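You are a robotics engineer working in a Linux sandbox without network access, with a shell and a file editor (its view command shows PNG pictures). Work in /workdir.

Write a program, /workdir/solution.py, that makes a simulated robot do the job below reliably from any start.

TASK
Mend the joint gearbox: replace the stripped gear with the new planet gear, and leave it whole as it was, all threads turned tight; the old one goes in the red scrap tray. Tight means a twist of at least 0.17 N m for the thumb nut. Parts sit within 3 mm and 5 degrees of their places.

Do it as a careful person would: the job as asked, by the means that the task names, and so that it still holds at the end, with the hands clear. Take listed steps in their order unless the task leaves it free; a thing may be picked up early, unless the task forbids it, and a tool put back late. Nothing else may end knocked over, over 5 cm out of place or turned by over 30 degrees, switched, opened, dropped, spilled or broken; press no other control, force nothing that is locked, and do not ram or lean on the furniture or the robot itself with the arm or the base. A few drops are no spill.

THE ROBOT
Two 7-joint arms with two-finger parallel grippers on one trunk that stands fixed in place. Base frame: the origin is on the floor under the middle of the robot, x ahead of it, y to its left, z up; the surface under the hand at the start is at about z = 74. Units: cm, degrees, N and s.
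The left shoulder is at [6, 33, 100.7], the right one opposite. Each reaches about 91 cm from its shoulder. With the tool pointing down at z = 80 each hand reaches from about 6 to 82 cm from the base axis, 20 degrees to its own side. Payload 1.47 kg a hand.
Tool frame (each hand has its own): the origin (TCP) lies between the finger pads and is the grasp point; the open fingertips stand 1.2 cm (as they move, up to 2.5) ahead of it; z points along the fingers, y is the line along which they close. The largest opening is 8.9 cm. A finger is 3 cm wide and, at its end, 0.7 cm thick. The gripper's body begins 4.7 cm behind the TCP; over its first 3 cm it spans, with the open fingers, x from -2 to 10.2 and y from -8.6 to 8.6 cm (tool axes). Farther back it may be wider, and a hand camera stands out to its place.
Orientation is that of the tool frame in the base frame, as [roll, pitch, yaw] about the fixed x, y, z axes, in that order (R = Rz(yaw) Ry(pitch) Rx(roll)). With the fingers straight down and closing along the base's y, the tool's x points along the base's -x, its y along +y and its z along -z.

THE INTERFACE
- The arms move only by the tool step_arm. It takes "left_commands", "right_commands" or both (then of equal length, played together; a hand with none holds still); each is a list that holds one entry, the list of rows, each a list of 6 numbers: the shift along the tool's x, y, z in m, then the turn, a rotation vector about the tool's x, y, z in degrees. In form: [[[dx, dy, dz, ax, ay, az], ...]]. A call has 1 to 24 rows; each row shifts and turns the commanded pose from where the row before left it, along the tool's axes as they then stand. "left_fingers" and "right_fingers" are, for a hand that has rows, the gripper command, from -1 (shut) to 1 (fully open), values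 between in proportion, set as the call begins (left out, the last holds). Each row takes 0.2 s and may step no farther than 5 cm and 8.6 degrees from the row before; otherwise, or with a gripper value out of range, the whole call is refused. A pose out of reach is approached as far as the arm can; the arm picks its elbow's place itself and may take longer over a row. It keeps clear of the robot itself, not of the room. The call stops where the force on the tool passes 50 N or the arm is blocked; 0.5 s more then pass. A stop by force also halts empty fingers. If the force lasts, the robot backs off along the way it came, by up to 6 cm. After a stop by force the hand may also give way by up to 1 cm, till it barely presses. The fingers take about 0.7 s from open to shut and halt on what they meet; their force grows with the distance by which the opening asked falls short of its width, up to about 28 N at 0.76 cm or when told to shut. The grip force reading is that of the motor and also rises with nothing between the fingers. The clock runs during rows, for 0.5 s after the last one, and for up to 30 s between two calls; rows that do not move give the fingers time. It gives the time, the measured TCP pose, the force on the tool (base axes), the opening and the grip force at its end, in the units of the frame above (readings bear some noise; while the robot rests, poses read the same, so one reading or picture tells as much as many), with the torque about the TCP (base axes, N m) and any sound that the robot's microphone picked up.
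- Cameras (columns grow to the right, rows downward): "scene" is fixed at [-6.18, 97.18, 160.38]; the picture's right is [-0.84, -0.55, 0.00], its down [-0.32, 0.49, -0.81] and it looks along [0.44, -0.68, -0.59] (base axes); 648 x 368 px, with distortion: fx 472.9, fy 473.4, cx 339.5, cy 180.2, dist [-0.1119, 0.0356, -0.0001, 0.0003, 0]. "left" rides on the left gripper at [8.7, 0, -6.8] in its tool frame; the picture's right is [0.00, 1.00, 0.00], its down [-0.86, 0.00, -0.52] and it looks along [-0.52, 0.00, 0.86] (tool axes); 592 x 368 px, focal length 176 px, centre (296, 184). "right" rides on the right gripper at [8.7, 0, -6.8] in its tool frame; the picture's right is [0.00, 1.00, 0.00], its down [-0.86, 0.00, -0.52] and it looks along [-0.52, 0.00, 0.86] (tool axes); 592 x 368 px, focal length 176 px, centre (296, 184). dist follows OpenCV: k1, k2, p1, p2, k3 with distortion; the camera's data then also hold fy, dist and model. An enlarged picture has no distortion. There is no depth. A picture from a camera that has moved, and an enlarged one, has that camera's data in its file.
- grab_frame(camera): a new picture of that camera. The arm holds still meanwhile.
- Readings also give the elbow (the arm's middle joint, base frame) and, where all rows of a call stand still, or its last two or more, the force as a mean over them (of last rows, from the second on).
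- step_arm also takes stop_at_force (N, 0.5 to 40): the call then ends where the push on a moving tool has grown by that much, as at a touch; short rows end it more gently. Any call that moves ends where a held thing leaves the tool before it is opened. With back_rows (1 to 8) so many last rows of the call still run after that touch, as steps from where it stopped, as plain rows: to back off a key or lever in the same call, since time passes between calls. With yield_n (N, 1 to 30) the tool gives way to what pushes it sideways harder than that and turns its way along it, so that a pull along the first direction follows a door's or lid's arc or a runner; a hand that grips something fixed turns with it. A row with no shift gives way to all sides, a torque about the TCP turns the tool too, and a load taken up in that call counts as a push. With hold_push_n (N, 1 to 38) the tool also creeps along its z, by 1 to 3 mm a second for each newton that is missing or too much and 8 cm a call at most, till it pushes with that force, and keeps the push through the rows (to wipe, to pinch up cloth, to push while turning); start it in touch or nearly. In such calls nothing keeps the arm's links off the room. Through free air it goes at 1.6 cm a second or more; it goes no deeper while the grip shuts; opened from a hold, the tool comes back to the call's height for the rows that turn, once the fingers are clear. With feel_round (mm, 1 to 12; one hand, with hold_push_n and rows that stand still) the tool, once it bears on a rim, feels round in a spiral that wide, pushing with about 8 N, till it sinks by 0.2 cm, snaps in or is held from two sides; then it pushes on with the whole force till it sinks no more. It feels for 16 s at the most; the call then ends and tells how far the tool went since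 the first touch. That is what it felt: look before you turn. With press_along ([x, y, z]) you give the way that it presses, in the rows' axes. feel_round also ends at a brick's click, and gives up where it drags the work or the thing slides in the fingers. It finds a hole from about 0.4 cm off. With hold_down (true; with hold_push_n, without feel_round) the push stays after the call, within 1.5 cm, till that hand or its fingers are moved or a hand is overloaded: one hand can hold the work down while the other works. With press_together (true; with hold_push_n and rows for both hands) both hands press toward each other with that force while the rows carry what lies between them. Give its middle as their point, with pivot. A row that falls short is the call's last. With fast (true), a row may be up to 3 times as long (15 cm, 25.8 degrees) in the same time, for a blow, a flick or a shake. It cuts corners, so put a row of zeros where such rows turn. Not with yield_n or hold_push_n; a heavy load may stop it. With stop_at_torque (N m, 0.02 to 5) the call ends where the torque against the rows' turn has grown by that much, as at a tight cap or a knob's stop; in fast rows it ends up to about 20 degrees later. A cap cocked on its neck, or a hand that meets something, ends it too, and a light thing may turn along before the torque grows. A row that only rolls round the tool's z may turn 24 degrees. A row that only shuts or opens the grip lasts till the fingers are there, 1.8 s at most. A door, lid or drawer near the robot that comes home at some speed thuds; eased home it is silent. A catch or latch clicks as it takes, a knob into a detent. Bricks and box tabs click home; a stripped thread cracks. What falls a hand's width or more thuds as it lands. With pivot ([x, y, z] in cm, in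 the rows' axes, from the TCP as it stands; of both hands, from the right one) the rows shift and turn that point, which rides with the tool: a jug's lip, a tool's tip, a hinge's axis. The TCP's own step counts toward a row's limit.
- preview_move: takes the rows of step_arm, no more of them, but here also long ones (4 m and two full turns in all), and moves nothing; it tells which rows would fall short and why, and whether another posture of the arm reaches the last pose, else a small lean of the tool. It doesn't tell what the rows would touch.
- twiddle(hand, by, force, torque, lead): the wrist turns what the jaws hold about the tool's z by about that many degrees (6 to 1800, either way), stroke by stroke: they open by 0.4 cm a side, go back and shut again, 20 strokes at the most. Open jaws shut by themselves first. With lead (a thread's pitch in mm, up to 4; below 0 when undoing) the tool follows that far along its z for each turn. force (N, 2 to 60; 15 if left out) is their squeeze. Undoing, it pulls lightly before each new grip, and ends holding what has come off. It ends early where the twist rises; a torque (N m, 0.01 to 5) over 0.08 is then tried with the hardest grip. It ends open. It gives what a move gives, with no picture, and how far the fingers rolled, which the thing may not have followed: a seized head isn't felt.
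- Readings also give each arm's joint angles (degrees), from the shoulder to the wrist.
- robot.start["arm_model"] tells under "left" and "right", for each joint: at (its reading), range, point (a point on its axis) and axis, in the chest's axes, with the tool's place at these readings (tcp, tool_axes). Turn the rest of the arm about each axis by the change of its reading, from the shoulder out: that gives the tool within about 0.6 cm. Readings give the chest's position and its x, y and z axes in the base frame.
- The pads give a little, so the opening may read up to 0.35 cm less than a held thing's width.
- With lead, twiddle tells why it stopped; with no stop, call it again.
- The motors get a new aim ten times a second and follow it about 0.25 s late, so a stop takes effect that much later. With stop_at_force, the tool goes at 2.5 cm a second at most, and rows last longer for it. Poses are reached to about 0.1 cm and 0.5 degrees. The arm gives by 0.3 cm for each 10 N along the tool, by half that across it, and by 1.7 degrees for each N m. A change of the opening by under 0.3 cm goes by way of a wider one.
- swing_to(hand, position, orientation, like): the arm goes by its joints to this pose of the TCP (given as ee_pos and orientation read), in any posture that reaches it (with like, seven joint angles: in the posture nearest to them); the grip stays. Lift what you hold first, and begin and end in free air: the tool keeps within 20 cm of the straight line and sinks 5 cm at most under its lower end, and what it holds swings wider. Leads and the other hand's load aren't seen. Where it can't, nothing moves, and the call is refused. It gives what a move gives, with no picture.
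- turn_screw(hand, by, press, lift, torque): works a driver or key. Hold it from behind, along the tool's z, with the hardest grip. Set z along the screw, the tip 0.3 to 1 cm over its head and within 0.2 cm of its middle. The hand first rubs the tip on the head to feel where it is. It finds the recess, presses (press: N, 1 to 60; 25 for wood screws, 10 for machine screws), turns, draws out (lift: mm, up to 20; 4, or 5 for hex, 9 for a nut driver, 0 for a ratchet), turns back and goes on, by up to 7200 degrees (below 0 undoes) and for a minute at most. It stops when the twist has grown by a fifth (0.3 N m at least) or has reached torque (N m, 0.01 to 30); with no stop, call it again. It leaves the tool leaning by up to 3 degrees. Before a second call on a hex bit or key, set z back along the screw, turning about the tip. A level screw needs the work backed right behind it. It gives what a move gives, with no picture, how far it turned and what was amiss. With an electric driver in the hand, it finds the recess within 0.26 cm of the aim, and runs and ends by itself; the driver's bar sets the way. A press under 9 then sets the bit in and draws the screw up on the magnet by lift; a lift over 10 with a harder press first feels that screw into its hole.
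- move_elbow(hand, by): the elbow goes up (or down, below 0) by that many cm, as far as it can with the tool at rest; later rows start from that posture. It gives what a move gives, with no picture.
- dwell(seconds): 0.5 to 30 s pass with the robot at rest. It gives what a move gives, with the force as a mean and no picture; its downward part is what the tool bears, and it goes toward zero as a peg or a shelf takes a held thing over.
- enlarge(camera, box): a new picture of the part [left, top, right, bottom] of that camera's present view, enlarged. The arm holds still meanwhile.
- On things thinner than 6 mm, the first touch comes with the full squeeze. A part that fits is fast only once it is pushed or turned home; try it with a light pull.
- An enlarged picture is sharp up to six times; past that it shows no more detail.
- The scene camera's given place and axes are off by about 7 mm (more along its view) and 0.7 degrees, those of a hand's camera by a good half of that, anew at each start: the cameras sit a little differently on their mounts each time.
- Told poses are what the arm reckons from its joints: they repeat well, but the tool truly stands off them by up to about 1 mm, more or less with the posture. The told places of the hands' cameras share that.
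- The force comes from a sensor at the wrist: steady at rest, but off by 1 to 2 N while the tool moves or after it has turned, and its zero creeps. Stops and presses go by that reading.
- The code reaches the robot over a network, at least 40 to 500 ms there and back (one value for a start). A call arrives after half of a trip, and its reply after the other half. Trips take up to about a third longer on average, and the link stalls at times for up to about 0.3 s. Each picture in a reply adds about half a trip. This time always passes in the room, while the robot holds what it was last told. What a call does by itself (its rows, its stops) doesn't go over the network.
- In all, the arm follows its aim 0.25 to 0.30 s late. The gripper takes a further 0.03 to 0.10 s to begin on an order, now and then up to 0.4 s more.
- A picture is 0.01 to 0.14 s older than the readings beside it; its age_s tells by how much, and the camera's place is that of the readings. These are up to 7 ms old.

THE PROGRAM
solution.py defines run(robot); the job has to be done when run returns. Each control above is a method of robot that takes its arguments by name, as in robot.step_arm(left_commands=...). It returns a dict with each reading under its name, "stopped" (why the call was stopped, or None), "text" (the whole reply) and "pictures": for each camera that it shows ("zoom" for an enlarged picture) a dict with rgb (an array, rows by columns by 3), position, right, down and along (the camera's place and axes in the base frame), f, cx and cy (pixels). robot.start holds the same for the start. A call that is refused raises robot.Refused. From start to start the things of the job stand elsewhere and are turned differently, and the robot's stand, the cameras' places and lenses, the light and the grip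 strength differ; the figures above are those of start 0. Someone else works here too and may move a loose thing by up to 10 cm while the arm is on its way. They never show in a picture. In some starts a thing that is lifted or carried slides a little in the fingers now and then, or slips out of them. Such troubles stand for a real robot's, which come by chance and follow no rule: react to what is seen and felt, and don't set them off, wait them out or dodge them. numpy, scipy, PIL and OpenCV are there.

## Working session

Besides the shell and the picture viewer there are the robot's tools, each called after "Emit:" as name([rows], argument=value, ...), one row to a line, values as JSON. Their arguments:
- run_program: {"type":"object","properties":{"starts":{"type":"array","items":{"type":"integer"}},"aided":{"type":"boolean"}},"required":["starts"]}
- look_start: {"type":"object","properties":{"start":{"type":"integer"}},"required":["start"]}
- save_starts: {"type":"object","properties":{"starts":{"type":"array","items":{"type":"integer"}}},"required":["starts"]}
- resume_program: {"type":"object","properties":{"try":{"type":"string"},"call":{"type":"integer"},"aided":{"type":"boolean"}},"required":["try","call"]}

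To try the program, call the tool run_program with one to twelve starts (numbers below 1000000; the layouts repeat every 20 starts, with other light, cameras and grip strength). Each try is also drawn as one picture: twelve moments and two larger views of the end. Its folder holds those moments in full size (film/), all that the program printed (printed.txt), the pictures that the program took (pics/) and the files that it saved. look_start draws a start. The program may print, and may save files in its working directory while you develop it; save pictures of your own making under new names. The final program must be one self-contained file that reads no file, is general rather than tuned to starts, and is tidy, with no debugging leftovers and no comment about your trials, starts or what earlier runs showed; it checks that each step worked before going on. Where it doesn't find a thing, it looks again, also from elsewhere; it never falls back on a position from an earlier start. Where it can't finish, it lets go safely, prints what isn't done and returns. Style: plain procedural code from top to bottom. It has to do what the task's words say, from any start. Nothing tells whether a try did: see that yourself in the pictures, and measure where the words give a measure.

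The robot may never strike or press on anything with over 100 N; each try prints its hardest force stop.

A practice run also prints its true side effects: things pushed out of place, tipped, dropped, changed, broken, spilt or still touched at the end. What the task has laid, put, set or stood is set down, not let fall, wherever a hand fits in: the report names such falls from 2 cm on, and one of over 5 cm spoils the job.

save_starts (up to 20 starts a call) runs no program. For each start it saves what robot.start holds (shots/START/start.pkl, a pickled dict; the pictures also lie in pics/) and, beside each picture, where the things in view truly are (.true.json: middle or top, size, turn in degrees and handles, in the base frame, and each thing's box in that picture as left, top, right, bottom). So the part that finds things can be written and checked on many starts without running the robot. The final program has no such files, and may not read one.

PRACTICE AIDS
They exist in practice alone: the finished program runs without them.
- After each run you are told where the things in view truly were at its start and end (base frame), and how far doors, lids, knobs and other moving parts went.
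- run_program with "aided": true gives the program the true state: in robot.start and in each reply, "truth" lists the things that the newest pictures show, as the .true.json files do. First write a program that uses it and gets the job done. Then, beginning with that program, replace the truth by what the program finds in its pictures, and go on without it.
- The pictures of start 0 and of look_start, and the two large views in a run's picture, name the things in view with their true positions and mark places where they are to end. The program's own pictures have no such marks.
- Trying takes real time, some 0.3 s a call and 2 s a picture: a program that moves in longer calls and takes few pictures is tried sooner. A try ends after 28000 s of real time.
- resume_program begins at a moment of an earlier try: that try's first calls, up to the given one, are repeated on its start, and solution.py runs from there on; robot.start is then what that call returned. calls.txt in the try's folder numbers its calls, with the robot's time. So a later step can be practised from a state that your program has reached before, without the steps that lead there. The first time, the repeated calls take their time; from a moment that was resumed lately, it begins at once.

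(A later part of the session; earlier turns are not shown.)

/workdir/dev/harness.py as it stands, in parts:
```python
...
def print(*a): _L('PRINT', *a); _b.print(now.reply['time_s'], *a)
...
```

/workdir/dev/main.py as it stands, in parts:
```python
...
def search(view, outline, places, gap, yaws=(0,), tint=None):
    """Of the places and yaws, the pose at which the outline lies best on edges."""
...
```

Emit:
run_program(starts=[41,43,45,55,47,48,49,50,53], aided=true)

```text
start 41: the program ran to its end; ended at 3355 s after 1419 calls; force stops 0; side effects: gb nut0 on the floor; picture: runs/012_start41/film.png
truly, at the start (base frame, cm): joint motor middle [36.5, -3.5, 78.2], turned -81.0 degrees; ring gear middle [36.5, -3.5, 78.9], turned 9.0 degrees; sun gear middle [36.5, -3.5, 79.6], turned -81.0 degrees; planet gear middle [40.5, -2.9, 79.6], turned 9.0 degrees; planet gear middle [50.7, -22.7, 75.3], turned -2.0 degrees; planet gear middle [35.0, -7.3, 79.6], turned -111.0 degrees; keeper plate middle [37.5, -3.3, 81.9], turned -81.0 degrees; thumb nut middle [40.5, -2.9, 82.4], turned -81.0 degrees; thumb nut middle [34.0, -0.3, 82.4], turned -81.0 degrees; thumb nut middle [35.0, -7.2, 82.4], turned -81.0 degrees; stripped gear middle [34.0, -0.4, 79.6], turned 129.0 degrees; red scrap tray top [46.5, 15.5, 74.4], turned -90.0 degrees; scrap tray middle [46.5, 15.5, 75.5], turned -90.0 degrees; red plug middle [33.2, -36.9, 74.7], turned 0.0 degrees; orange plug middle [39.4, -36.9, 74.7], turned 0.0 degrees; black plug middle [27.0, -36.9, 74.6], turned 0.0 degrees
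truly, at the end (base frame, cm): joint motor middle [36.5, -3.5, 78.2], turned -81.0 degrees; ring gear middle [36.5, -3.5, 78.9], turned 9.0 degrees; sun gear middle [36.5, -3.4, 79.6], turned -80.0 degrees; planet gear middle [40.5, -2.8, 79.6], turned 6.0 degrees; planet gear middle [50.7, -22.7, 75.3], turned -2.0 degrees; planet gear middle [35.0, -7.3, 79.6], turned -112.0 degrees; keeper plate middle [37.5, -3.3, 81.9], turned -81.0 degrees; thumb nut middle [37.5, 83.1, 1.2], turned 122.0 degrees; thumb nut middle [34.0, -0.3, 82.4], turned -81.0 degrees; thumb nut middle [35.0, -7.2, 82.4], turned -81.0 degrees; stripped gear middle [34.0, -0.4, 79.6], turned 129.0 degrees; red scrap tray top [46.5, 15.5, 74.4], turned -90.0 degrees; red plug middle [33.2, -36.9, 74.7], turned 0.0 degrees; black plug middle [27.0, -36.9, 74.6], turned 0.0 degrees; orange plug middle [39.4, -36.9, 74.7], turned 0.0 degrees
279.7 Trying to recover: the first thumb nut slipped out of the fingers.
342.9 Trying to recover: the first thumb nut slipped out of the fingers.
906.1 Trying to recover: the first thumb nut slipped out of the fingers.
1038.4 Trying to recover: the first thumb nut slipped out of the fingers.
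1202.3 Trying to recover: the first thumb nut slipped out of the fingers.
1396.1 Trying to recover: the first thumb nut slipped out of the fingers.
1513.6 recovered first thumb nut
1688.3 Trying to recover: the first thumb nut slipped out of the fingers.
1918.5 recovered first thumb nut
2041.1 recovered first thumb nut
2165.3 recovered first thumb nut
2270.5 Trying to recover: the first thumb nut slipped out of the fingers.
2384.5 Trying to recover: the first thumb nut is not to be found.
2505.5 Trying to recover: the first thumb nut is not to be found.
2611.0 Trying to recover: the first thumb nut is not to be found.
2738.7 Trying to recover: the first thumb nut is not to be found.
2865.1 Trying to recover: the first thumb nut is not to be found.
2980.2 Trying to recover: the first thumb nut is not to be found.
3099.6 Trying to recover: the first thumb nut is not to be found.
3223.2 Trying to recover: the first thumb nut is not to be found.
3341.1 Trying to recover: the first thumb nut is not to be found.
3354.8 Not done: recover; drop; recover

start 43: the program ran to its end; ended at 1111 s after 511 calls; force stops 0; side effects: none; picture: runs/012_start43/film.png
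truly, at the start (base frame, cm): joint motor middle [50.2, -4.7, 78.2], turned -62.0 degrees; ring gear middle [50.2, -4.7, 78.9], turned 28.0 degrees; sun gear middle [50.2, -4.7, 79.6], turned -62.0 degrees; planet gear middle [53.8, -2.7, 79.6], turned 28.0 degrees; planet gear middle [48.7, -26.8, 75.3], turned 119.0 degrees; planet gear middle [50.1, -8.7, 79.6], turned -92.0 degrees; keeper plate middle [51.1, -4.2, 81.9], turned -62.0 degrees; thumb nut middle [53.8, -2.7, 82.4], turned -62.0 degrees; thumb nut middle [46.8, -2.5, 82.4], turned -62.0 degrees; thumb nut middle [50.1, -8.7, 82.4], turned -62.0 degrees; stripped gear middle [46.8, -2.6, 79.6], turned 148.0 degrees; red scrap tray top [51.5, 15.5, 74.4], turned -90.0 degrees; scrap tray middle [51.5, 15.5, 75.5], turned -90.0 degrees; orange plug middle [44.4, -36.9, 74.7], turned 0.0 degrees; red plug middle [38.2, -36.9, 74.7], turned 0.0 degrees; black plug middle [32.0, -36.9, 74.6], turned 0.0 degrees
truly, at the end (base frame, cm): joint motor middle [50.2, -4.6, 78.2], turned -62.0 degrees; ring gear middle [50.2, -4.6, 78.9], turned 28.0 degrees; sun gear middle [50.2, -4.6, 79.6], turned -62.0 degrees; planet gear middle [53.8, -2.7, 79.6], turned 28.0 degrees; planet gear middle [48.7, -26.8, 75.3], turned 119.0 degrees; planet gear middle [50.1, -8.7, 79.6], turned -91.0 degrees; keeper plate middle [38.5, -26.5, 74.9], turned -92.0 degrees; thumb nut middle [34.1, 12.9, 74.9], turned -51.0 degrees; thumb nut middle [37.9, 6.0, 74.9], turned 179.0 degrees; thumb nut middle [39.0, -16.4, 74.9], turned 151.0 degrees; stripped gear middle [46.8, -2.6, 79.6], turned 148.0 degrees; red scrap tray top [51.5, 15.5, 74.4], turned -90.0 degrees; black plug middle [32.0, -36.9, 74.6], turned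 0.0 degrees; red plug middle [38.2, -36.9, 74.7], turned 0.0 degrees; orange plug middle [44.4, -36.9, 74.7], turned 0.0 degrees
275.8 recovered first thumb nut
511.3 recovered first thumb nut
579.1 Trying to recover: the keeper plate bars the way to the first thumb nut.
1096.5 recovered first thumb nut
1111.3 The gearbox is mended.

start 45: the program ran to its end; ended at 1018 s after 455 calls; force stops 0; side effects: none; picture: runs/012_start45/film.png
truly, at the start (base frame, cm): joint motor middle [50.7, -9.2, 78.2], turned -80.0 degrees; ring gear middle [50.7, -9.2, 78.9], turned 10.0 degrees; sun gear middle [50.7, -9.2, 79.6], turned -80.0 degrees; planet gear middle [54.7, -8.5, 79.6], turned 10.0 degrees; planet gear middle [40.5, -28.1, 75.3], turned 144.0 degrees; planet gear middle [49.3, -13.0, 79.6], turned -110.0 degrees; keeper plate middle [51.8, -9.0, 81.9], turned -80.0 degrees; thumb nut middle [54.7, -8.5, 82.4], turned -80.0 degrees; thumb nut middle [48.1, -6.1, 82.4], turned -80.0 degrees; thumb nut middle [49.3, -13.0, 82.4], turned -80.0 degrees; stripped gear middle [48.2, -6.1, 79.6], turned 130.0 degrees; red scrap tray top [56.5, 10.5, 74.4], turned -90.0 degrees; black plug middle [37.0, -41.9, 74.6], turned 0.0 degrees; red plug middle [43.2, -41.9, 74.7], turned 0.0 degrees; orange plug middle [49.4, -41.9, 74.7], turned 0.0 degrees; scrap tray middle [56.5, 10.5, 75.5], turned -90.0 degrees
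truly, at the end (base frame, cm): joint motor middle [50.7, -9.2, 78.2], turned -80.0 degrees; ring gear middle [50.8, -9.2, 78.9], turned 10.0 degrees; sun gear middle [50.7, -9.1, 79.6], turned -80.0 degrees; planet gear middle [54.7, -8.5, 79.6], turned 7.0 degrees; planet gear middle [40.5, -28.1, 75.3], turned 144.0 degrees; planet gear middle [49.3, -13.0, 79.6], turned -109.0 degrees; keeper plate middle [53.5, -29.8, 74.9], turned -110.0 degrees; thumb nut middle [37.1, 1.2, 74.9], turned 51.0 degrees; thumb nut middle [42.5, 4.5, 74.9], turned 161.0 degrees; thumb nut middle [39.0, -19.8, 74.9], turned 131.0 degrees; stripped gear middle [48.2, -6.1, 79.6], turned 130.0 degrees; red scrap tray top [56.5, 10.5, 74.4], turned -90.0 degrees; black plug middle [37.0, -41.9, 74.6], turned 0.0 degrees; red plug middle [43.2, -41.9, 74.7], turned 0.0 degrees; orange plug middle [49.4, -41.9, 74.7], turned 0.0 degrees
346.4 recovered first thumb nut
412.8 Trying to recover: the keeper plate bars the way to the first thumb nut.
849.6 Trying to recover: the fingers did not close on the first thumb nut.
1005.3 recovered first thumb nut
1017.9 The gearbox is mended.

start 55: the program ran to its end; ended at 2329 s after 1088 calls; force stops 0; side effects: none; picture: runs/012_start55/film.png
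truly, at the start (base frame, cm): joint motor middle [55.7, 6.1, 78.2], turned -97.0 degrees; ring gear middle [55.7, 6.1, 78.9], turned -7.0 degrees; sun gear middle [55.7, 6.1, 79.6], turned -97.0 degrees; planet gear middle [59.7, 5.6, 79.6], turned -7.0 degrees; planet gear middle [51.6, -8.2, 75.3], turned 8.0 degrees; planet gear middle [53.3, 2.8, 79.6], turned -127.0 degrees; keeper plate middle [56.7, 5.9, 81.9], turned -97.0 degrees; thumb nut middle [59.7, 5.6, 82.4], turned -97.0 degrees; thumb nut middle [54.1, 9.8, 82.4], turned -97.0 degrees; thumb nut middle [53.3, 2.8, 82.4], turned -97.0 degrees; stripped gear middle [54.1, 9.7, 79.6], turned 113.0 degrees; red scrap tray top [51.5, 25.5, 74.4], turned -90.0 degrees; orange plug middle [44.4, -26.9, 74.7], turned 0.0 degrees; red plug middle [38.2, -26.9, 74.7], turned 0.0 degrees; black plug middle [32.0, -26.9, 74.6], turned 0.0 degrees; gearbox leaflet middle [77.4, -1.2, 87.3], turned -91.0 degrees
truly, at the end (base frame, cm): joint motor middle [55.7, 6.1, 78.2], turned -97.0 degrees; ring gear middle [55.7, 6.1, 78.9], turned -7.0 degrees; sun gear middle [55.7, 6.1, 79.6], turned -97.0 degrees; planet gear middle [59.8, 5.6, 79.6], turned -8.0 degrees; planet gear middle [51.6, -8.2, 75.3], turned 8.0 degrees; planet gear middle [53.3, 2.8, 79.6], turned -127.0 degrees; keeper plate middle [56.7, 5.9, 81.9], turned -97.0 degrees; thumb nut middle [39.5, 0.8, 74.9], turned -20.0 degrees; thumb nut middle [54.1, 9.8, 82.4], turned -97.0 degrees; thumb nut middle [53.3, 2.8, 82.4], turned -97.0 degrees; stripped gear middle [54.1, 9.8, 79.6], turned 111.0 degrees; red scrap tray top [51.5, 25.5, 74.4], turned -90.0 degrees; black plug middle [32.0, -26.9, 74.6], turned 0.0 degrees; red plug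 middle [38.2, -26.9, 74.7], turned 0.0 degrees; orange plug middle [44.4, -26.9, 74.7], turned 0.0 degrees
435.8 Trying to recover: the fingers did not close on the first thumb nut.
463.7 recovered first thumb nut
605.0 recovered first thumb nut
827.4 recovered first thumb nut
947.5 Trying to recover: the first thumb nut slipped out of the fingers.
1098.4 Trying to recover: the first thumb nut slipped out of the fingers.
1252.3 Trying to recover: the first thumb nut slipped out of the fingers.
1473.4 recovered first thumb nut
2058.7 recovered first thumb nut
2315.6 recovered first thumb nut
2328.7 The gearbox is mended.

start 47: the program ran to its end; ended at 1262 s after 594 calls; force stops 0; side effects: gb planet1 is still touched; picture: runs/012_start47/film.png
truly, at the start (base frame, cm): joint motor middle [36.7, -10.0, 78.2], turned -132.0 degrees; ring gear middle [36.7, -10.0, 78.9], turned -42.0 degrees; sun gear middle [36.7, -10.0, 79.6], turned -132.0 degrees; planet gear middle [39.7, -12.7, 79.6], turned -42.0 degrees; planet gear middle [60.1, -15.6, 75.3], turned -107.0 degrees; planet gear middle [32.8, -11.3, 79.6], turned -162.0 degrees; keeper plate middle [37.5, -10.7, 81.9], turned -132.0 degrees; thumb nut middle [39.7, -12.7, 82.4], turned -132.0 degrees; thumb nut middle [37.6, -6.1, 82.4], turned -132.0 degrees; thumb nut middle [32.9, -11.3, 82.4], turned -132.0 degrees; stripped gear middle [37.6, -6.1, 79.6], turned 78.0 degrees; red scrap tray top [46.5, 10.5, 74.4], turned -90.0 degrees; scrap tray middle [46.5, 10.5, 75.5], turned -90.0 degrees; orange plug middle [39.4, -41.9, 74.7], turned 0.0 degrees; red plug middle [33.2, -41.9, 74.7], turned 0.0 degrees; black plug middle [27.0, -41.9, 74.6], turned 0.0 degrees
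truly, at the end (base frame, cm): joint motor middle [36.7, -10.0, 78.2], turned -132.0 degrees; ring gear middle [36.7, -10.0, 78.9], turned -42.0 degrees; sun gear middle [36.7, -10.0, 79.6], turned -132.0 degrees; planet gear middle [39.7, -12.7, 79.6], turned -42.0 degrees; planet gear middle [12.3, -25.2, 76.5], turned 9.0 degrees; planet gear middle [32.9, -11.2, 79.6], turned -162.0 degrees; keeper plate middle [33.4, -31.1, 74.9], turned -162.0 degrees; thumb nut middle [50.1, -0.5, 74.9], turned 49.0 degrees; thumb nut middle [36.0, 6.5, 74.9], turned 107.0 degrees; thumb nut middle [29.7, 4.6, 74.9], turned 108.0 degrees; stripped gear middle [46.6, 10.6, 75.7], turned 78.0 degrees; red scrap tray top [46.5, 10.5, 74.4], turned -90.0 degrees; red plug middle [33.2, -41.9, 74.7], turned 0.0 degrees; black plug middle [27.0, -41.9, 74.6], turned 0.0 degrees; orange plug middle [39.4, -41.9, 74.7], turned 0.0 degrees
67.0 Trying to drop: the fingers met something on their way to the new gear.
276.0 recovered new gear
343.2 recovered new gear
390.3 Trying to drop: the arm does not get to its pose.
458.6 recovered new gear
520.0 recovered new gear
1032.1 Trying to recover: the new gear is not to be found.
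1055.5 Trying to recover: the new gear is not to be found.
1081.0 Trying to recover: the new gear is not to be found.
1103.4 Trying to recover: the new gear is not to be found.
1128.9 Trying to recover: the new gear is not to be found.
1154.4 Trying to recover: the new gear is not to be found.
1180.3 Trying to recover: the new gear is not to be found.
1204.4 Trying to recover: the new gear is not to be found.
1229.0 Trying to recover: the new gear is not to be found.
1251.9 Trying to recover: the new gear is not to be found.
1261.5 Not done: recover; drop; recover; drop; recover

start 48: the program ran to its end; ended at 3592 s after 1585 calls; force stops 0; side effects: none; picture: runs/012_start48/film.png
truly, at the start (base frame, cm): joint motor middle [51.6, -14.5, 78.2], turned -98.0 degrees; ring gear middle [51.6, -14.5, 78.9], turned -8.0 degrees; sun gear middle [51.6, -14.5, 79.6], turned -98.0 degrees; planet gear middle [55.6, -15.1, 79.6], turned -8.0 degrees; planet gear middle [32.8, -19.3, 75.3], turned 140.0 degrees; planet gear middle [49.1, -17.8, 79.6], turned -128.0 degrees; keeper plate middle [52.6, -14.7, 81.9], turned -98.0 degrees; thumb nut middle [55.6, -15.1, 82.4], turned -98.0 degrees; thumb nut middle [50.0, -10.8, 82.4], turned -98.0 degrees; thumb nut middle [49.1, -17.7, 82.4], turned -98.0 degrees; stripped gear middle [50.1, -10.9, 79.6], turned 112.0 degrees; red scrap tray top [31.4, -4.9, 74.4], turned -44.0 degrees; scrap tray middle [31.4, -4.9, 75.5], turned -44.0 degrees; red plug middle [33.2, -41.9, 74.7], turned 0.0 degrees; orange plug middle [39.4, -41.9, 74.7], turned 0.0 degrees; black plug middle [27.0, -41.9, 74.6], turned 0.0 degrees
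truly, at the end (base frame, cm): joint motor middle [51.6, -14.5, 78.2], turned -98.0 degrees; ring gear middle [51.5, -14.5, 78.9], turned -8.0 degrees; sun gear middle [51.6, -14.5, 79.6], turned -97.0 degrees; planet gear middle [55.6, -15.1, 79.6], turned -8.0 degrees; planet gear middle [37.7, 8.0, 75.3], turned -57.0 degrees; planet gear middle [49.0, -17.8, 79.6], turned -130.0 degrees; keeper plate middle [39.4, -30.7, 74.9], turned -128.0 degrees; thumb nut middle [49.1, 1.5, 74.9], turned 142.0 degrees; thumb nut middle [42.5, 2.0, 74.9], turned 143.0 degrees; thumb nut middle [36.0, -18.9, 74.9], turned 144.0 degrees; stripped gear middle [31.5, -4.9, 75.7], turned 142.0 degrees; red scrap tray top [31.4, -4.9, 74.4], turned -44.0 degrees; red plug middle [33.2, -41.9, 74.7], turned 0.0 degrees; black plug middle [27.0, -41.9, 74.6], turned 0.0 degrees; orange plug middle [39.4, -41.9, 74.7], turned 0.0 degrees
729.4 Trying to recover: the new gear does not stay upright.
803.6 Trying to recover: the new gear slipped out of the fingers.
827.7 recovered new gear
845.8 Trying to drop: the new gear does not sit straight in the fingers.
919.3 recovered new gear
936.8 Trying to drop: the new gear does not sit straight in the fingers.
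1000.5 recovered new gear
1052.5 recovered new gear
1483.4 Trying to drop: the new gear does not sit straight in the fingers.
1514.5 Trying to drop: the new gear does not sit straight in the fingers.
1545.2 Trying to drop: the new gear does not sit straight in the fingers.
1575.5 Trying to drop: the new gear does not sit straight in the fingers.
1606.5 Trying to drop: the new gear does not sit straight in the fingers.
1638.3 Trying to drop: the new gear does not sit straight in the fingers.
1761.1 recovered new gear
2360.1 Trying to recover: the new gear does not stay upright.
2976.0 Trying to recover: the new gear does not stay upright.
3485.2 recovered new gear
3578.3 recovered new gear
3591.9 The gearbox is mended.

start 49: the program ran to its end; ended at 1768 s after 947 calls; force stops 0; side effects: gb nut0 is still touched; picture: runs/012_start49/film.png
truly, at the start (base frame, cm): joint motor middle [30.1, -5.6, 78.2], turned -84.0 degrees; ring gear middle [30.1, -5.6, 78.9], turned 6.0 degrees; sun gear middle [30.1, -5.6, 79.6], turned -84.0 degrees; planet gear middle [34.1, -5.2, 79.6], turned 6.0 degrees; planet gear middle [50.8, -8.2, 75.3], turned -137.0 degrees; planet gear middle [28.5, -9.4, 79.6], turned -114.0 degrees; keeper plate middle [31.1, -5.5, 81.9], turned -84.0 degrees; thumb nut middle [34.1, -5.2, 82.4], turned -84.0 degrees; thumb nut middle [27.7, -2.4, 82.4], turned -84.0 degrees; thumb nut middle [28.5, -9.4, 82.4], turned -84.0 degrees; stripped gear middle [27.7, -2.4, 79.6], turned 126.0 degrees; red scrap tray top [46.5, 5.5, 74.4], turned -90.0 degrees; scrap tray middle [46.5, 5.5, 75.5], turned -90.0 degrees; gearbox leaflet middle [72.4, -11.2, 87.3], turned -78.0 degrees; orange plug middle [39.4, -46.9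, 74.7], turned 0.0 degrees; red plug middle [33.2, -46.9, 74.7], turned 0.0 degrees
truly, at the end (base frame, cm): joint motor middle [30.1, -5.6, 78.2], turned -84.0 degrees; ring gear middle [30.0, -5.7, 78.9], turned 6.0 degrees; sun gear middle [30.1, -5.6, 79.6], turned -84.0 degrees; planet gear middle [34.1, -5.2, 79.6], turned 6.0 degrees; planet gear middle [50.8, -8.2, 75.3], turned -137.0 degrees; planet gear middle [28.5, -9.4, 79.6], turned -114.0 degrees; keeper plate middle [51.0, -23.3, 74.9], turned -114.0 degrees; thumb nut middle [17.4, -14.5, 73.9], turned 127.0 degrees; thumb nut middle [31.0, -22.0, 74.9], turned 127.0 degrees; thumb nut middle [38.7, -19.4, 74.9], turned 7.0 degrees; stripped gear middle [46.6, 5.5, 75.7], turned 126.0 degrees; red scrap tray top [46.5, 5.5, 74.4], turned -90.0 degrees; red plug middle [33.2, -46.9, 74.7], turned 0.0 degrees; black plug middle [27.0, -46.9, 74.6], turned 0.0 degrees; orange plug middle [39.4, -46.9, 74.7], turned 0.0 degrees
643.9 recovered first thumb nut
716.2 Trying to recover: the fingers did not close on the first thumb nut.
772.2 Trying to recover: the fingers did not close on the first thumb nut.
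829.9 Trying to recover: the fingers did not close on the first thumb nut.
888.8 Trying to recover: the fingers did not close on the first thumb nut.
1035.8 Trying to recover: the first thumb nut is not to be found.
1181.8 Trying to recover: the first thumb nut is not to be found.
1327.2 Trying to recover: the first thumb nut is not to be found.
1472.2 Trying to recover: the first thumb nut is not to be found.
1612.5 Trying to recover: the first thumb nut is not to be found.
1756.8 Trying to recover: the first thumb nut is not to be found.
1768.1 Not done: recover; drop; recover; drop; recover; drop; recover; drop; recover; drop; recover

start 50: the program ran to its end; ended at 1821 s after 710 calls; force stops 0; side effects: none; picture: runs/012_start50/film.png
truly, at the start (base frame, cm): joint motor middle [38.2, -15.3, 78.2], turned -64.0 degrees; ring gear middle [38.2, -15.3, 78.9], turned 26.0 degrees; sun gear middle [38.2, -15.3, 79.6], turned -64.0 degrees; planet gear middle [41.8, -13.5, 79.6], turned 26.0 degrees; planet gear middle [56.0, -24.7, 75.3], turned -120.0 degrees; planet gear middle [37.9, -19.4, 79.6], turned -94.0 degrees; keeper plate middle [39.1, -14.9, 81.9], turned -64.0 degrees; thumb nut middle [41.8, -13.5, 82.4], turned -64.0 degrees; thumb nut middle [34.8, -13.1, 82.4], turned -64.0 degrees; thumb nut middle [37.9, -19.4, 82.4], turned -64.0 degrees; stripped gear middle [34.9, -13.1, 79.6], turned 146.0 degrees; red scrap tray top [51.5, 5.5, 74.4], turned -90.0 degrees; scrap tray middle [51.5, 5.5, 75.5], turned -90.0 degrees; orange plug middle [44.4, -46.9, 74.7], turned 0.0 degrees; red plug middle [38.2, -46.9, 74.7], turned 0.0 degrees; black plug middle [32.0, -46.9, 74.6], turned 0.0 degrees
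truly, at the end (base frame, cm): joint motor middle [38.2, -15.3, 78.2], turned -64.0 degrees; ring gear middle [38.1, -15.4, 78.9], turned 26.0 degrees; sun gear middle [38.2, -15.4, 79.6], turned -62.0 degrees; planet gear middle [41.8, -13.6, 79.6], turned 25.0 degrees; planet gear middle [56.0, -24.7, 75.3], turned -120.0 degrees; planet gear middle [37.9, -19.4, 79.6], turned -96.0 degrees; keeper plate middle [58.4, -8.8, 74.9], turned 64.0 degrees; thumb nut middle [31.3, 6.2, 74.9], turned 118.0 degrees; thumb nut middle [35.1, 0.4, 74.9], turned 179.0 degrees; thumb nut middle [41.6, 0.5, 74.9], turned 180.0 degrees; stripped gear middle [51.4, 5.6, 75.7], turned 146.0 degrees; red scrap tray top [51.5, 5.5, 74.4], turned -90.0 degrees; black plug middle [32.0, -46.9, 74.6], turned 0.0 degrees; red plug middle [38.2, -46.9, 74.7], turned 0.0 degrees; orange plug middle [44.4, -46.9, 74.7], turned 0.0 degrees
419.6 Trying to take off the third thumb nut: the third thumb nut slipped out of the fingers.
872.7 recovered first thumb nut
1126.8 recovered first thumb nut
1252.1 recovered keeper plate
1366.7 recovered keeper plate
1444.6 Trying to recover: the keeper plate slipped out of the fingers.
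1488.7 Trying to recover: the fingers met something on their way to the keeper plate.
1561.3 Trying to recover: the keeper plate did not come to rest where it should.
1579.3 Trying to recover: the keeper plate did not come to rest where it should.
1597.4 Trying to recover: the keeper plate did not come to rest where it should.
1615.4 Trying to recover: the keeper plate did not come to rest where it should.
1633.6 Trying to recover: the keeper plate did not come to rest where it should.
1651.8 Trying to recover: the keeper plate did not come to rest where it should.
1670.0 Trying to recover: the keeper plate did not come to rest where it should.
1688.2 Trying to recover: the keeper plate did not come to rest where it should.
1706.4 Trying to take the hand away: the keeper plate did not come to rest where it should.
1724.5 Trying to take the hand away: the keeper plate did not come to rest where it should.
1742.7 Trying to take the hand away: the keeper plate did not come to rest where it should.
1760.8 Trying to take the hand away: the keeper plate did not come to rest where it should.
1778.9 Trying to take the hand away: the keeper plate did not come to rest where it should.
1796.8 Trying to take the hand away: the keeper plate did not come to rest where it should.
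1808.8 Trying to take the hand away: the keeper plate slipped out of the fingers.
1821.2 Not done: recover; drop; recover; drop; recover

start 53: the program ran to its end; ended at 2504 s after 1201 calls; force stops 0; side effects: none; picture: runs/012_start53/film.png
truly, at the start (base frame, cm): joint motor middle [44.8, -11.0, 78.2], turned -63.0 degrees; ring gear middle [44.8, -11.0, 78.9], turned 27.0 degrees; sun gear middle [44.8, -11.0, 79.6], turned -63.0 degrees; planet gear middle [48.4, -9.1, 79.6], turned 27.0 degrees; planet gear middle [61.2, -0.2, 75.3], turned -68.0 degrees; planet gear middle [44.6, -15.0, 79.6], turned -93.0 degrees; keeper plate middle [45.7, -10.5, 81.9], turned -63.0 degrees; thumb nut middle [48.4, -9.1, 82.4], turned -63.0 degrees; thumb nut middle [41.4, -8.8, 82.4], turned -63.0 degrees; thumb nut middle [44.6, -15.0, 82.4], turned -63.0 degrees; stripped gear middle [41.4, -8.8, 79.6], turned 147.0 degrees; red scrap tray top [56.5, 10.5, 74.4], turned -90.0 degrees; scrap tray middle [56.5, 10.5, 75.5], turned -90.0 degrees; black plug middle [37.0, -41.9, 74.6], turned 0.0 degrees; red plug middle [43.2, -41.9, 74.7], turned 0.0 degrees; orange plug middle [49.4, -41.9, 74.7], turned 0.0 degrees
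truly, at the end (base frame, cm): joint motor middle [44.8, -11.0, 78.2], turned -63.0 degrees; ring gear middle [44.8, -10.9, 78.9], turned 28.0 degrees; sun gear middle [44.8, -10.9, 79.6], turned -63.0 degrees; planet gear middle [48.4, -9.1, 79.6], turned 29.0 degrees; planet gear middle [16.4, -12.4, 5.9], turned 165.0 degrees; planet gear middle [44.6, -15.1, 79.6], turned -91.0 degrees; keeper plate middle [50.0, -31.6, 74.9], turned 160.0 degrees; thumb nut middle [45.8, 8.4, 74.9], turned -118.0 degrees; thumb nut middle [39.9, 4.5, 74.9], turned 178.0 degrees; thumb nut middle [39.0, -27.0, 74.9], turned 148.0 degrees; stripped gear middle [56.7, 10.4, 75.7], turned 148.0 degrees; red scrap tray top [56.5, 10.5, 74.4], turned -90.0 degrees; black plug middle [37.0, -41.9, 74.6], turned 0.0 degrees; red plug middle [43.2, -41.9, 74.7], turned 0.0 degrees; orange plug middle [49.4, -41.9, 74.7], turned 0.0 degrees
614.9 recovered first thumb nut
795.6 recovered first thumb nut
890.0 Trying to recover: the keeper plate slipped out of the fingers.
915.3 recovered keeper plate
1020.0 recovered keeper plate
1109.4 Trying to recover: the keeper plate did not come to rest where it should.
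1125.8 Trying to recover: the keeper plate did not come to rest where it should.
1143.2 Trying to recover: the keeper plate did not come to rest where it should.
1160.3 Trying to recover: the keeper plate did not come to rest where it should.
1177.7 Trying to recover: the keeper plate did not come to rest where it should.
1195.1 Trying to recover: the keeper plate did not come to rest where it should.
1207.4 Trying to recover: the keeper plate slipped out of the fingers.
1233.3 recovered keeper plate
1295.1 recovered new gear
1922.2 Trying to recover: the new gear does not stay upright.
2305.6 Trying to recover: the new gear slipped out of the fingers.
2336.2 Trying to recover: the new gear is not to be found.
2358.8 Trying to recover: the new gear is not to be found.
2381.4 Trying to recover: the new gear is not to be found.
2403.0 Trying to recover: the new gear is not to be found.
2426.3 Trying to recover: the new gear is not to be found.
2449.5 Trying to recover: the new gear is not to be found.
2474.2 Trying to recover: the new gear is not to be found.
2495.7 Trying to recover: the new gear is not to be found.
2504.3 Not done: recover
```

```bash
cd /workdir && cat > dev/rec.py <<'E'
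import sys,re
run,name=sys.argv[1:3]; lo=float(sys.argv[3]) if len(sys.argv)>3 else 0; hi=float(sys.argv[4]) if len(sys.argv)>4 else 1e9
t=0; last=[]; prevM=''
num=lambda s:[float(x) for x in re.findall(r'-?\d+\.?\d*',s)]
def M():
    a=re.findall(r'\[[^]]*\]',prevM); p,o=num(a[0]),num(a[1]); return '%.1f %.1f %.2f lean %d yaw %d w %s'%(*p,round(-o[1]),(o[2]+360)%360-180,re.search(r' w (\S+)',prevM).group(1))
for l in open('/workdir/runs/%s/log.txt'%run):
    if l.startswith('  M'):
        t=float(l.split()[2]); prevM=l
    if 'PIC' in l:
        pic=l.split()[1]
        c=[num(x) for x in re.findall(r"\('[^)]*\)",l) if name in x]
        if c: last=c
    if not lo<=t<=hi: continue
    if re.match(r'<+ (lies|stands)_near True',l):
        n=num(l); h={'thumb':.9,'keepe':.95}.get(name,1.3); m=[n[i]+h*n[5+i] for i in range(3)]
        tr=min(last,key=lambda c:sum((c[i]-m[i])**2 for i in range(3)))
        print('\n%d p%s %s %.1f %.1f %.1f t%d | true %.1f %.1f %.1f t%d'%(t,pic,l.split()[1][:4],*m,n[4],*tr[:3],tr[4]),end='')
    elif re.match(r'<+ pick',l): print('; pick',M(),end='')
    elif re.match(r'<+ lower',l): print('; set(%s)'%l.split()[-1],M(),end='')
    elif l.startswith(('PRINT','DROP')): print('\n',int(t),l.strip().split(':')[-1][-50:],end='')
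print()
E
python3 dev/rec.py 012_start41 thumb 200 2300; python3 dev/rec.py 012_start48 plane 60 1000
```

```text
; set(-0.03) 52.6 -6.5 76.79 lean 50 yaw -88 w 2.4
 209 DROP first thumb nut odd
235 p24 lies 52.9 -4.1 75.1 t65 | true 53.0 -4.2 75.1 t60; pick 52.0 -4.1 76.54 lean 0 yaw -11 w 2.56
 279  the first thumb nut slipped out of the fingers.
320 p32 lies 48.5 -5.7 75.0 t175 | true 48.6 -5.7 74.9 t180; pick 48.5 -5.8 77.88 lean 0 yaw 166 w 1.56
 342  the first thumb nut slipped out of the fingers.
384 p40 lies 45.7 -15.0 75.0 t175 | true 45.7 -15.0 74.9 t180; pick 45.0 -14.5 77.89 lean 0 yaw 135 w 1.6; set(0.17) 56.1 -5.7 76.83 lean 50 yaw -109 w 1.6
467 p47 lies 57.0 -3.4 75.0 t174 | true 57.0 -3.4 74.9 t180; pick 57.0 -3.4 76.55 lean 0 yaw 0 w 2.36; set(0.29) 55.1 -3.2 76.82 lean 50 yaw -87 w 2.36
529 p54 lies 54.9 -1.6 75.0 t173 | true 55.0 -1.7 74.9 t180; pick 54.5 -1.7 76.67 lean 0 yaw 173 w 2.4; set(0.28) 55.2 -3.2 76.81 lean 50 yaw -87 w 2.4
596 p61 lies 55.0 -1.2 75.0 t175 | true 55.1 -1.2 74.9 t180; pick 55.0 -1.2 76.60 lean 0 yaw -12 w 2.4; set(0.28) 52.5 -6.6 76.81 lean 50 yaw -89 w 2.4
664 p68 lies 51.7 -4.3 75.0 t175 | true 51.7 -4.3 74.9 t180; pick 51.8 -4.4 76.70 lean 0 yaw 168 w 2.36; set(0.21) 52.6 -5.7 76.83 lean 50 yaw -88 w 2.36
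734 p75 lies 52.5 -4.1 75.0 t175 | true 52.5 -4.1 74.9 t180; pick 52.5 -4.1 76.61 lean 0 yaw 172 w 2.4; set(0.29) 52.6 -5.3 76.82 lean 50 yaw -88 w 2.4
802 p82 lies 52.6 -3.5 75.0 t174 | true 52.6 -3.5 74.9 t180; pick 52.6 -3.5 76.55 lean 0 yaw 165 w 2.4; set(0.28) 52.5 -4.7 76.81 lean 50 yaw -87 w 2.4
873 p89 lies 51.2 -1.9 75.0 t176 | true 51.2 -1.9 74.9 t180; pick 51.2 -1.9 76.64 lean 0 yaw 168 w 2.4
 906  the first thumb nut slipped out of the fingers.
942 p97 lies 59.3 2.9 75.0 t174 | true 59.4 2.9 74.9 t180; pick 58.4 2.9 77.74 lean 0 yaw 177 w 1.6
 1038  the first thumb nut slipped out of the fingers.
1083 p115 lies 57.4 -15.9 75.0 t174 | true 57.5 -15.9 74.9 t180; pick 57.5 -16.0 77.87 lean 0 yaw 112 w 1.6; set(0.16) 52.6 -7.8 77.54 lean 50 yaw -89 w 1.6
1172 p122 lies 53.2 -3.7 75.0 t174 | true 53.2 -3.8 74.9 t180; pick 52.8 -3.6 76.56 lean 0 yaw 159 w 2.4
 1202  the first thumb nut slipped out of the fingers.
1237 p130 lies 48.0 -5.9 75.0 t173 | true 48.1 -5.9 74.9 t180; pick 48.1 -6.0 77.72 lean 0 yaw 138 w 1.56; set(0.12) 54.4 -7.4 77.40 lean 50 yaw -110 w 1.56
1306 p137 lies 55.2 -5.1 75.0 t176 | true 55.2 -5.2 74.9 t180; pick 55.3 -5.2 76.61 lean 0 yaw -6 w 2.4; set(0.29) 55.0 -1.4 76.82 lean 50 yaw -86 w 2.4
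1371 p144 lies 55.0 0.2 75.0 t175 | true 55.0 0.2 74.9 t180; pick 54.5 0.1 76.61 lean 0 yaw -175 w 2.36
 1396  the first thumb nut slipped out of the fingers.
1428 p152 lies 54.2 -1.8 75.1 t65 | true 54.2 -1.7 75.1 t60; pick 53.5 -2.2 77.43 lean 0 yaw -146 w 2.56; set(0.28) 55.9 -9.2 76.81 lean 50 yaw -133 w 2.56
1503 p153 stan 58.1 -7.9 74.9 t0 | true 58.1 -7.9 74.9 t0; pick 58.0 -7.9 76.98 lean 0 yaw 1 w 2.4
 1513 PRINT recovered first thumb nut
1524 p155 stan 58.1 -7.9 74.9 t0 | true 58.1 -7.9 74.9 t0; pick 58.1 -7.9 76.95 lean 0 yaw 1 w 2.4
 1546 DROP first thumb nut box
1586 p169 lies 38.7 0.7 79.6 t98 | true 38.8 0.8 79.5 t90; pick 38.8 1.5 82.52 lean 0 yaw -103 w 1.8; set(-0.01) 50.5 5.3 78.21 lean 0 yaw -103 w 1.8
1660 p176 lies 50.3 4.6 75.3 t98 | true 50.4 4.6 75.2 t90; pick 50.3 4.3 77.00 lean 0 yaw -44 w 2.6
 1688  the first thumb nut slipped out of the fingers.
1714 p184 lies 63.9 -9.8 75.0 t175 | true 63.9 -9.8 74.9 t180; pick 63.1 -9.7 77.96 lean 0 yaw -178 w 1.56; set(0.08) 55.6 -9.0 76.82 lean 50 yaw -133 w 1.56
1799 p191 lies 57.8 -6.7 75.0 t175 | true 57.8 -6.7 74.9 t180; pick 57.5 -6.6 76.97 lean -25 yaw -10 w 2.36; set(0.28) 54.9 -6.7 76.81 lean 50 yaw -110 w 2.36
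1862 p198 lies 55.2 -5.9 75.1 t63 | true 55.3 -5.9 75.1 t60; pick 55.4 -5.5 77.01 lean 0 yaw -99 w 2.52; set(0.17) 53.6 -6.7 76.82 lean 50 yaw -89 w 2.52
1908 p199 stan 53.5 -5.9 74.9 t0 | true 53.6 -5.9 74.9 t0; pick 53.5 -5.9 77.01 lean 0 yaw -89 w 2.4
 1918 PRINT recovered first thumb nut
1928 p201 stan 53.5 -5.9 74.9 t0 | true 53.5 -5.9 74.9 t0; pick 53.4 -5.9 76.97 lean 0 yaw -89 w 2.4
 1952 DROP first thumb nut box
1976 p209 lies 29.9 8.0 75.1 t65 | true 29.9 8.0 75.1 t60; pick 29.9 8.3 77.64 lean -25 yaw -68 w 2.4; set(0.22) 30.7 12.5 76.96 lean 35 yaw -77 w 2.4
2030 p210 stan 30.2 14.4 74.9 t0 | true 30.3 14.4 74.9 t0; pick 30.2 14.4 76.94 lean 0 yaw -77 w 2.36
 2041 PRINT recovered first thumb nut
2050 p212 stan 30.2 14.3 74.9 t0 | true 30.2 14.4 74.9 t0; pick 30.2 14.3 76.96 lean 0 yaw -77 w 2.36
 2072 DROP first thumb nut box
2096 p220 lies 29.0 11.9 75.2 t67 | true 29.0 11.9 75.1 t60; pick 29.0 12.0 77.42 lean 0 yaw 5 w 2.64; set(0.22) 33.2 12.5 76.82 lean 50 yaw 177 w 2.56
2154 p221 stan 34.6 12.9 74.9 t0 | true 34.7 12.9 74.9 t0; pick 34.7 12.9 76.78 lean 0 yaw 177 w 2.36
 2165 PRINT recovered first thumb nut
2175 p223 stan 34.6 12.9 74.9 t0 | true 34.7 12.9 74.9 t0; pick 34.6 12.9 76.87 lean 0 yaw 177 w 2.36
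 2198 DROP first thumb nut box
2240 p237 lies 38.6 -7.0 79.4 t66 | true 38.7 -7.0 79.4 t60; pick 39.3 -7.6 82.19 lean 0 yaw -52 w 2.52
 2270  the first thumb nut slipped out of the fingers.
; set(0.14) 40.2 0.6 78.22 lean 50 yaw -156 w 2.16
 84 DROP new gear odd
107 p21 lies 38.3 0.0 75.6 t159 | true 38.5 0.1 75.3 t180; pick 38.4 -0.2 78.34 lean -25 yaw 52 w 4.96; set(0.24) 45.6 3.6 77.39 lean 50 yaw 160 w 4.96
200 p28 lies 51.1 1.2 75.6 t163 | true 51.2 1.1 75.3 t180; pick 51.2 1.1 77.96 lean -25 yaw -25 w 4.92; set(0.21) 49.0 2.7 77.05 lean 50 yaw 178 w 4.92
259 p35 lies 53.2 3.2 75.6 t160 | true 53.3 3.1 75.3 t180; pick 53.1 3.1 78.06 lean -25 yaw -15 w 4.96; set(0.16) 51.0 3.2 77.25 lean 50 yaw 177 w 4.96
319 p42 lies 56.3 3.0 75.6 t162 | true 56.5 2.9 75.3 t180; pick 56.2 2.9 77.82 lean -25 yaw -1 w 4.96; set(0.11) 51.9 3.1 77.16 lean 50 yaw 177 w 4.96
378 p49 lies 56.5 3.1 75.6 t163 | true 56.7 3.1 75.3 t180; pick 56.6 3.0 77.49 lean -25 yaw -16 w 4.96; set(0.16) 52.1 3.0 76.88 lean 50 yaw 176 w 4.96
439 p56 lies 57.1 2.3 75.6 t163 | true 57.3 2.2 75.3 t180; pick 57.2 2.2 77.41 lean -25 yaw -22 w 4.96; set(0.25) 52.4 3.3 76.93 lean 50 yaw 155 w 4.96
502 p63 lies 56.8 1.0 75.6 t161 | true 57.0 1.0 75.3 t180; pick 56.4 1.8 77.00 lean -25 yaw -48 w 4.96; set(0.20) 52.8 2.9 77.60 lean 50 yaw 156 w 4.96
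565 p70 lies 56.7 1.4 75.6 t160 | true 56.8 1.3 75.3 t180; pick 56.5 1.4 78.01 lean -25 yaw -13 w 4.92; set(0.16) 51.7 2.7 77.30 lean 50 yaw 176 w 4.92
624 p77 lies 55.9 1.7 75.6 t161 | true 56.1 1.7 75.3 t180; pick 55.6 1.8 78.07 lean -25 yaw -12 w 4.96; set(0.20) 51.8 3.4 77.44 lean 50 yaw 156 w 4.96
686 p84 lies 57.0 1.3 75.6 t160 | true 57.1 1.3 75.3 t180; pick 57.1 1.3 77.82 lean -25 yaw -24 w 4.96; set(0.07) 51.9 3.4 76.86 lean 50 yaw 156 w 4.96
 729  the new gear does not stay upright.
759 p92 lies 56.7 1.4 75.6 t162 | true 56.9 1.4 75.3 t180; pick 55.0 2.2 78.65 lean 0 yaw -23 w 4.36
 803  the new gear slipped out of the fingers.
818 p96 stan 41.8 10.8 75.3 t0 | true 41.7 10.8 75.3 t0; pick 41.8 10.8 77.98 lean 0 yaw -44 w 2.2
 827 PRINT recovered new gear
837 p98 stan 41.8 10.9 75.3 t0 | true 41.8 10.9 75.3 t0; pick 41.8 10.9 77.90 lean 0 yaw 0 w 2.2
 845 the new gear does not sit straight in the fingers.; set(0.10) 44.5 2.6 77.91 lean 0 yaw 0 w 2.2
869 p100 stan 44.5 2.6 75.3 t0 | true 44.5 2.5 75.3 t0; pick 44.5 2.5 77.93 lean 0 yaw 0 w 2.2
 890 DROP new gear table
910 p105 stan 44.0 2.7 75.3 t0 | true 44.0 2.7 75.3 t0; pick 44.0 2.7 77.84 lean 0 yaw -119 w 2.2
 919 PRINT recovered new gear
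928 p107 stan 44.1 2.6 75.3 t0 | true 44.1 2.6 75.3 t0; pick 44.1 2.6 77.92 lean 0 yaw -134 w 2.2
 936 the new gear does not sit straight in the fingers.; set(0.13) 53.0 2.6 77.95 lean 0 yaw -104 w 2.2
960 p109 stan 53.0 2.5 75.3 t0 | true 53.0 2.6 75.3 t0; pick 53.0 2.6 77.93 lean 0 yaw -104 w 2.2
 981 DROP new gear table
991 p112 stan 53.0 5.0 75.3 t0 | true 53.0 4.9 75.3 t0
```

```bash
cd /workdir && for s in 41 55; do grep -E "^  M|^PRINT" runs/012_start$s/log.txt | grep -B2 "PRINT.*slipped" | grep "  M" | sed 's/,//g; s/ Mz [^ ]*//' | cut -c1-190; done; python3 dev/rec.py 012_start49 thumb 640 1000; python3 dev/rec.py 012_start55 thumb 820 1260; grep -B4 "PRINT.*not sit straight" runs/012_start48/log.txt | grep -v "^PRINT" | cut -c1-100 | head -12
```

```text
  M 110 274.4 r step [52.03 -4.12 76.54] [-179.7 0.1 168.6] F [0.3 0.4 0.4] w 2.56 j 18 32 15 -128 e 123.0
  M 111 279.7 r step [51.98 -4.17 86.5] [-179.7 0.1 168.5] F [0.0 0.2 -0.2] w 0.0 j 16 21 18 -130 e 126.18 stopped in row 23 (right hand): the held thing left the tool; the commanded pose is
  M 135 339.4 r step [48.5 -5.84 77.88] [179.6 -0.2 -13.7] F [0.2 -0.1 0.1] w 1.56 j 8 26 25 59 e 125.1
  M 136 342.9 r step [48.52 -5.84 83.48] [179.6 -0.3 -13.8] F [-0.3 0.3 -0.1] w 0.0 j 7 19 27 55 e 126.99 stopped in row 14 (right hand): the held thing left the tool; the commanded pose is 
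  M 344 903.3 r step [57.09 -3.69 87.06] [179.8 -50.0 71.0] F [0.0 -0.1 -0.4] w 2.4 j -38 39 67 -98 e 122.11
  M 345 906.1 r step [57.08 -3.69 83.84] [179.9 -50.0 70.9] F [0.3 0.4 -0.2] w 0.0 j -36 45 65 -100 e 119.8 heard: thud stopped in row 10 (right hand): the held thing left the tool; the comm
  M 391 1034.5 l step [58.39 3.01 88.31] [179.5 0.0 -2.9] F [-0.2 0.3 -0.2] w 1.6 j 19 31 14 31 e 123.31
  M 392 1038.4 l step [54.38 2.16 87.47] [166.1 -33.0 -50.5] F [-0.9 1.7 -0.9] w 0.0 j -19 22 49 -57 e 126.52 heard: thud stopped in row 13 (left hand): the held thing left the tool; the com
  M 449 1198.9 r step [52.77 -3.55 87.07] [179.8 0.0 -20.3] F [-0.1 0.0 -0.3] w 2.4 j 29 22 3 54 e 126.02
  M 450 1202.3 r step [54.49 -6.89 87.08] [-165.8 -22.5 11.7] F [0.6 -1.2 0.0] w 0.0 j 12 11 16 -5 e 128.4 heard: thud stopped in row 10 (right hand): the held thing left the tool; the comma
  M 526 1392.0 r step [54.54 0.14 76.61] [-180.0 -0.2 4.3] F [0.0 0.3 0.3] w 2.36 j 40 38 -6 27 e 120.81
  M 527 1396.1 r step [54.44 0.11 83.53] [179.9 -0.1 4.3] F [-0.5 -0.6 0.0] w 0.0 j 40 31 -7 28 e 123.29 stopped in row 17 (right hand): the held thing left the tool; the commanded pose is n
  M 638 1683.9 r step [50.3 4.35 87.56] [179.7 -0.1 135.4] F [0.0 0.4 -0.5] w 2.6 j 21 28 23 -87 e 124.38
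  M 639 1688.3 r step [56.45 -3.75 87.17] [176.0 -46.9 75.2] F [-0.4 -0.9 -1.0] w 0.0 j -20 24 49 -114 e 126.01 stopped in row 16 (right hand): the held thing left the tool; the commanded po
  M 871 2267.9 r step [39.38 -7.59 88.39] [-179.8 0.1 127.8] F [0.0 -0.1 -0.3] w 2.52 j 9 -3 28 -92 e 130.2
  M 872 2270.5 r step [48.1 -7.7 87.61] [172.2 -31.6 106.2] F [0.9 -0.7 -0.7] w 0.0 j 2 7 20 -118 e 129.2 heard: thud stopped in row 9 (right hand): the held thing left the tool; the command
  M 445 944.0 l step [58.62 10.64 82.23] [180.0 0.0 -126.6] F [0.1 -0.1 0.6] w 1.6 j 21 29 2 -103 e 123.8
  M 446 947.5 l step [58.6 10.67 88.35] [180.0 0.0 -126.6] F [0.3 -0.3 -0.1] w 0.0 j 21 24 3 -103 e 125.41 stopped in row 14 (left hand): the held thing left the tool; the commanded pose is 
  M 515 1096.5 l step [40.36 -0.47 87.65] [-179.8 25.0 -158.6] F [0.2 -0.1 -0.4] w 2.4 j 43 6 10 -79 e 129.38
  M 516 1098.4 l step [40.21 -0.0 87.46] [-161.1 14.1 -133.9] F [0.2 0.6 0.2] w 0.0 j 39 0 7 -60 e 129.99 stopped in row 6 (left hand): the held thing left the tool; the commanded pose is no
  M 583 1249.6 r step [35.08 2.61 76.98] [180.0 24.9 158.8] F [0.2 0.2 0.7] w 2.4 j 31 21 27 -54 e 126.5
  M 584 1252.3 r step [35.0 2.63 81.16] [180.0 24.9 158.8] F [0.0 0.3 0.0] w 0.0 j 29 14 30 -61 e 127.99 stopped in row 11 (right hand): the held thing left the tool; the commanded pose is n
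; pick 24.1 9.7 76.99 lean 0 yaw -173 w 2.36
 643 PRINT recovered first thumb nut
652 p57 stan 24.2 9.6 74.9 t0 | true 24.3 9.7 74.9 t0; pick 24.3 9.6 76.90 lean 0 yaw -173 w 2.36
 673 DROP first thumb nut box
696 p65 lies 17.3 -14.4 74.9 t179 | true 17.5 -14.5 74.0 t135
 716  the fingers did not close on the first thumb nut.
749 p73 lies 17.3 -14.5 74.9 t179 | true 17.5 -14.5 74.0 t137
 772  the fingers did not close on the first thumb nut.
804 p81 lies 17.3 -14.4 74.9 t179 | true 17.5 -14.5 74.0 t138
 829  the fingers did not close on the first thumb nut.
862 p89 lies 17.3 -14.4 74.9 t179 | true 17.4 -14.4 74.0 t140
 888  the fingers did not close on the first thumb nut.
; pick 44.1 -8.8 77.01 lean 0 yaw 0 w 2.4
 827 PRINT recovered first thumb nut
835 p105 stan 44.2 -8.8 74.9 t0 | true 44.1 -8.8 74.9 t0; pick 44.1 -8.8 76.96 lean 0 yaw 0 w 2.4
 856 DROP first thumb nut box
925 p121 lies 58.3 10.2 79.2 t179 | true 58.2 10.2 79.2 t180; pick 58.6 10.6 82.23 lean 0 yaw 53 w 1.6
 947  the first thumb nut slipped out of the fingers.
1015 p136 lies 57.8 10.4 79.2 t179 | true 57.7 10.4 79.2 t180; pick 58.3 10.7 82.09 lean 0 yaw 32 w 1.57; set(-0.07) 39.5 2.2 76.86 lean 50 yaw 115 w 1.57
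1076 p143 lies 40.9 -0.5 75.0 t175 | true 40.8 -0.5 74.9 t180; pick 40.4 -0.5 76.96 lean -25 yaw 21 w 2.4
 1098  the first thumb nut slipped out of the fingers.
1158 p158 lies 40.7 -0.6 74.9 t177 | true 40.6 -0.5 74.9 t180; pick 40.3 -1.4 77.73 lean 0 yaw 56 w 1.57; set(0.08) 33.5 2.9 78.03 lean 50 yaw 170 w 1.57
1235 p165 lies 35.3 2.5 75.0 t175 | true 35.3 2.5 74.9 t180; pick 35.1 2.6 76.98 lean -25 yaw -21 w 2.4
 1252  the first thumb nut slipped out of the fingers.
  PIC 99 call 365 ('joint', [51.6, -14.5, 78.2], -98.0, 0) ('plane', [55.6, -15.1, 79.6], -8.0, 0) (
<<< search (0.33811474,[41.81 10.97 74.  ],R(y21.2 t0.0))
<<< fit ([41.81 10.93 74.  ],R(y21.2 t0.0),0.88)
<<< shows_colour False
--
  PIC 108 call 409 ('joint', [51.6, -14.5, 78.2], -98.0, 0) ('plane', [55.6, -15.1, 79.6], -8.0, 0) 
<<< search (0.33868825,[44.1   2.57 74.  ],R(y5.9 t0.0))
<<< fit ([44.12  2.6  74.  ],R(y5.9 t0.0),0.82)
<<< shows_colour False
--
  PIC 141 call 655 ('joint', [51.6, -14.5, 78.2], -98.0, 0) ('plane', [55.6, -15.1, 79.6], -8.0, 0) 
<<< search (0.36522284,[55.26  6.15 74.  ],R(y5.6 t0.0))
```

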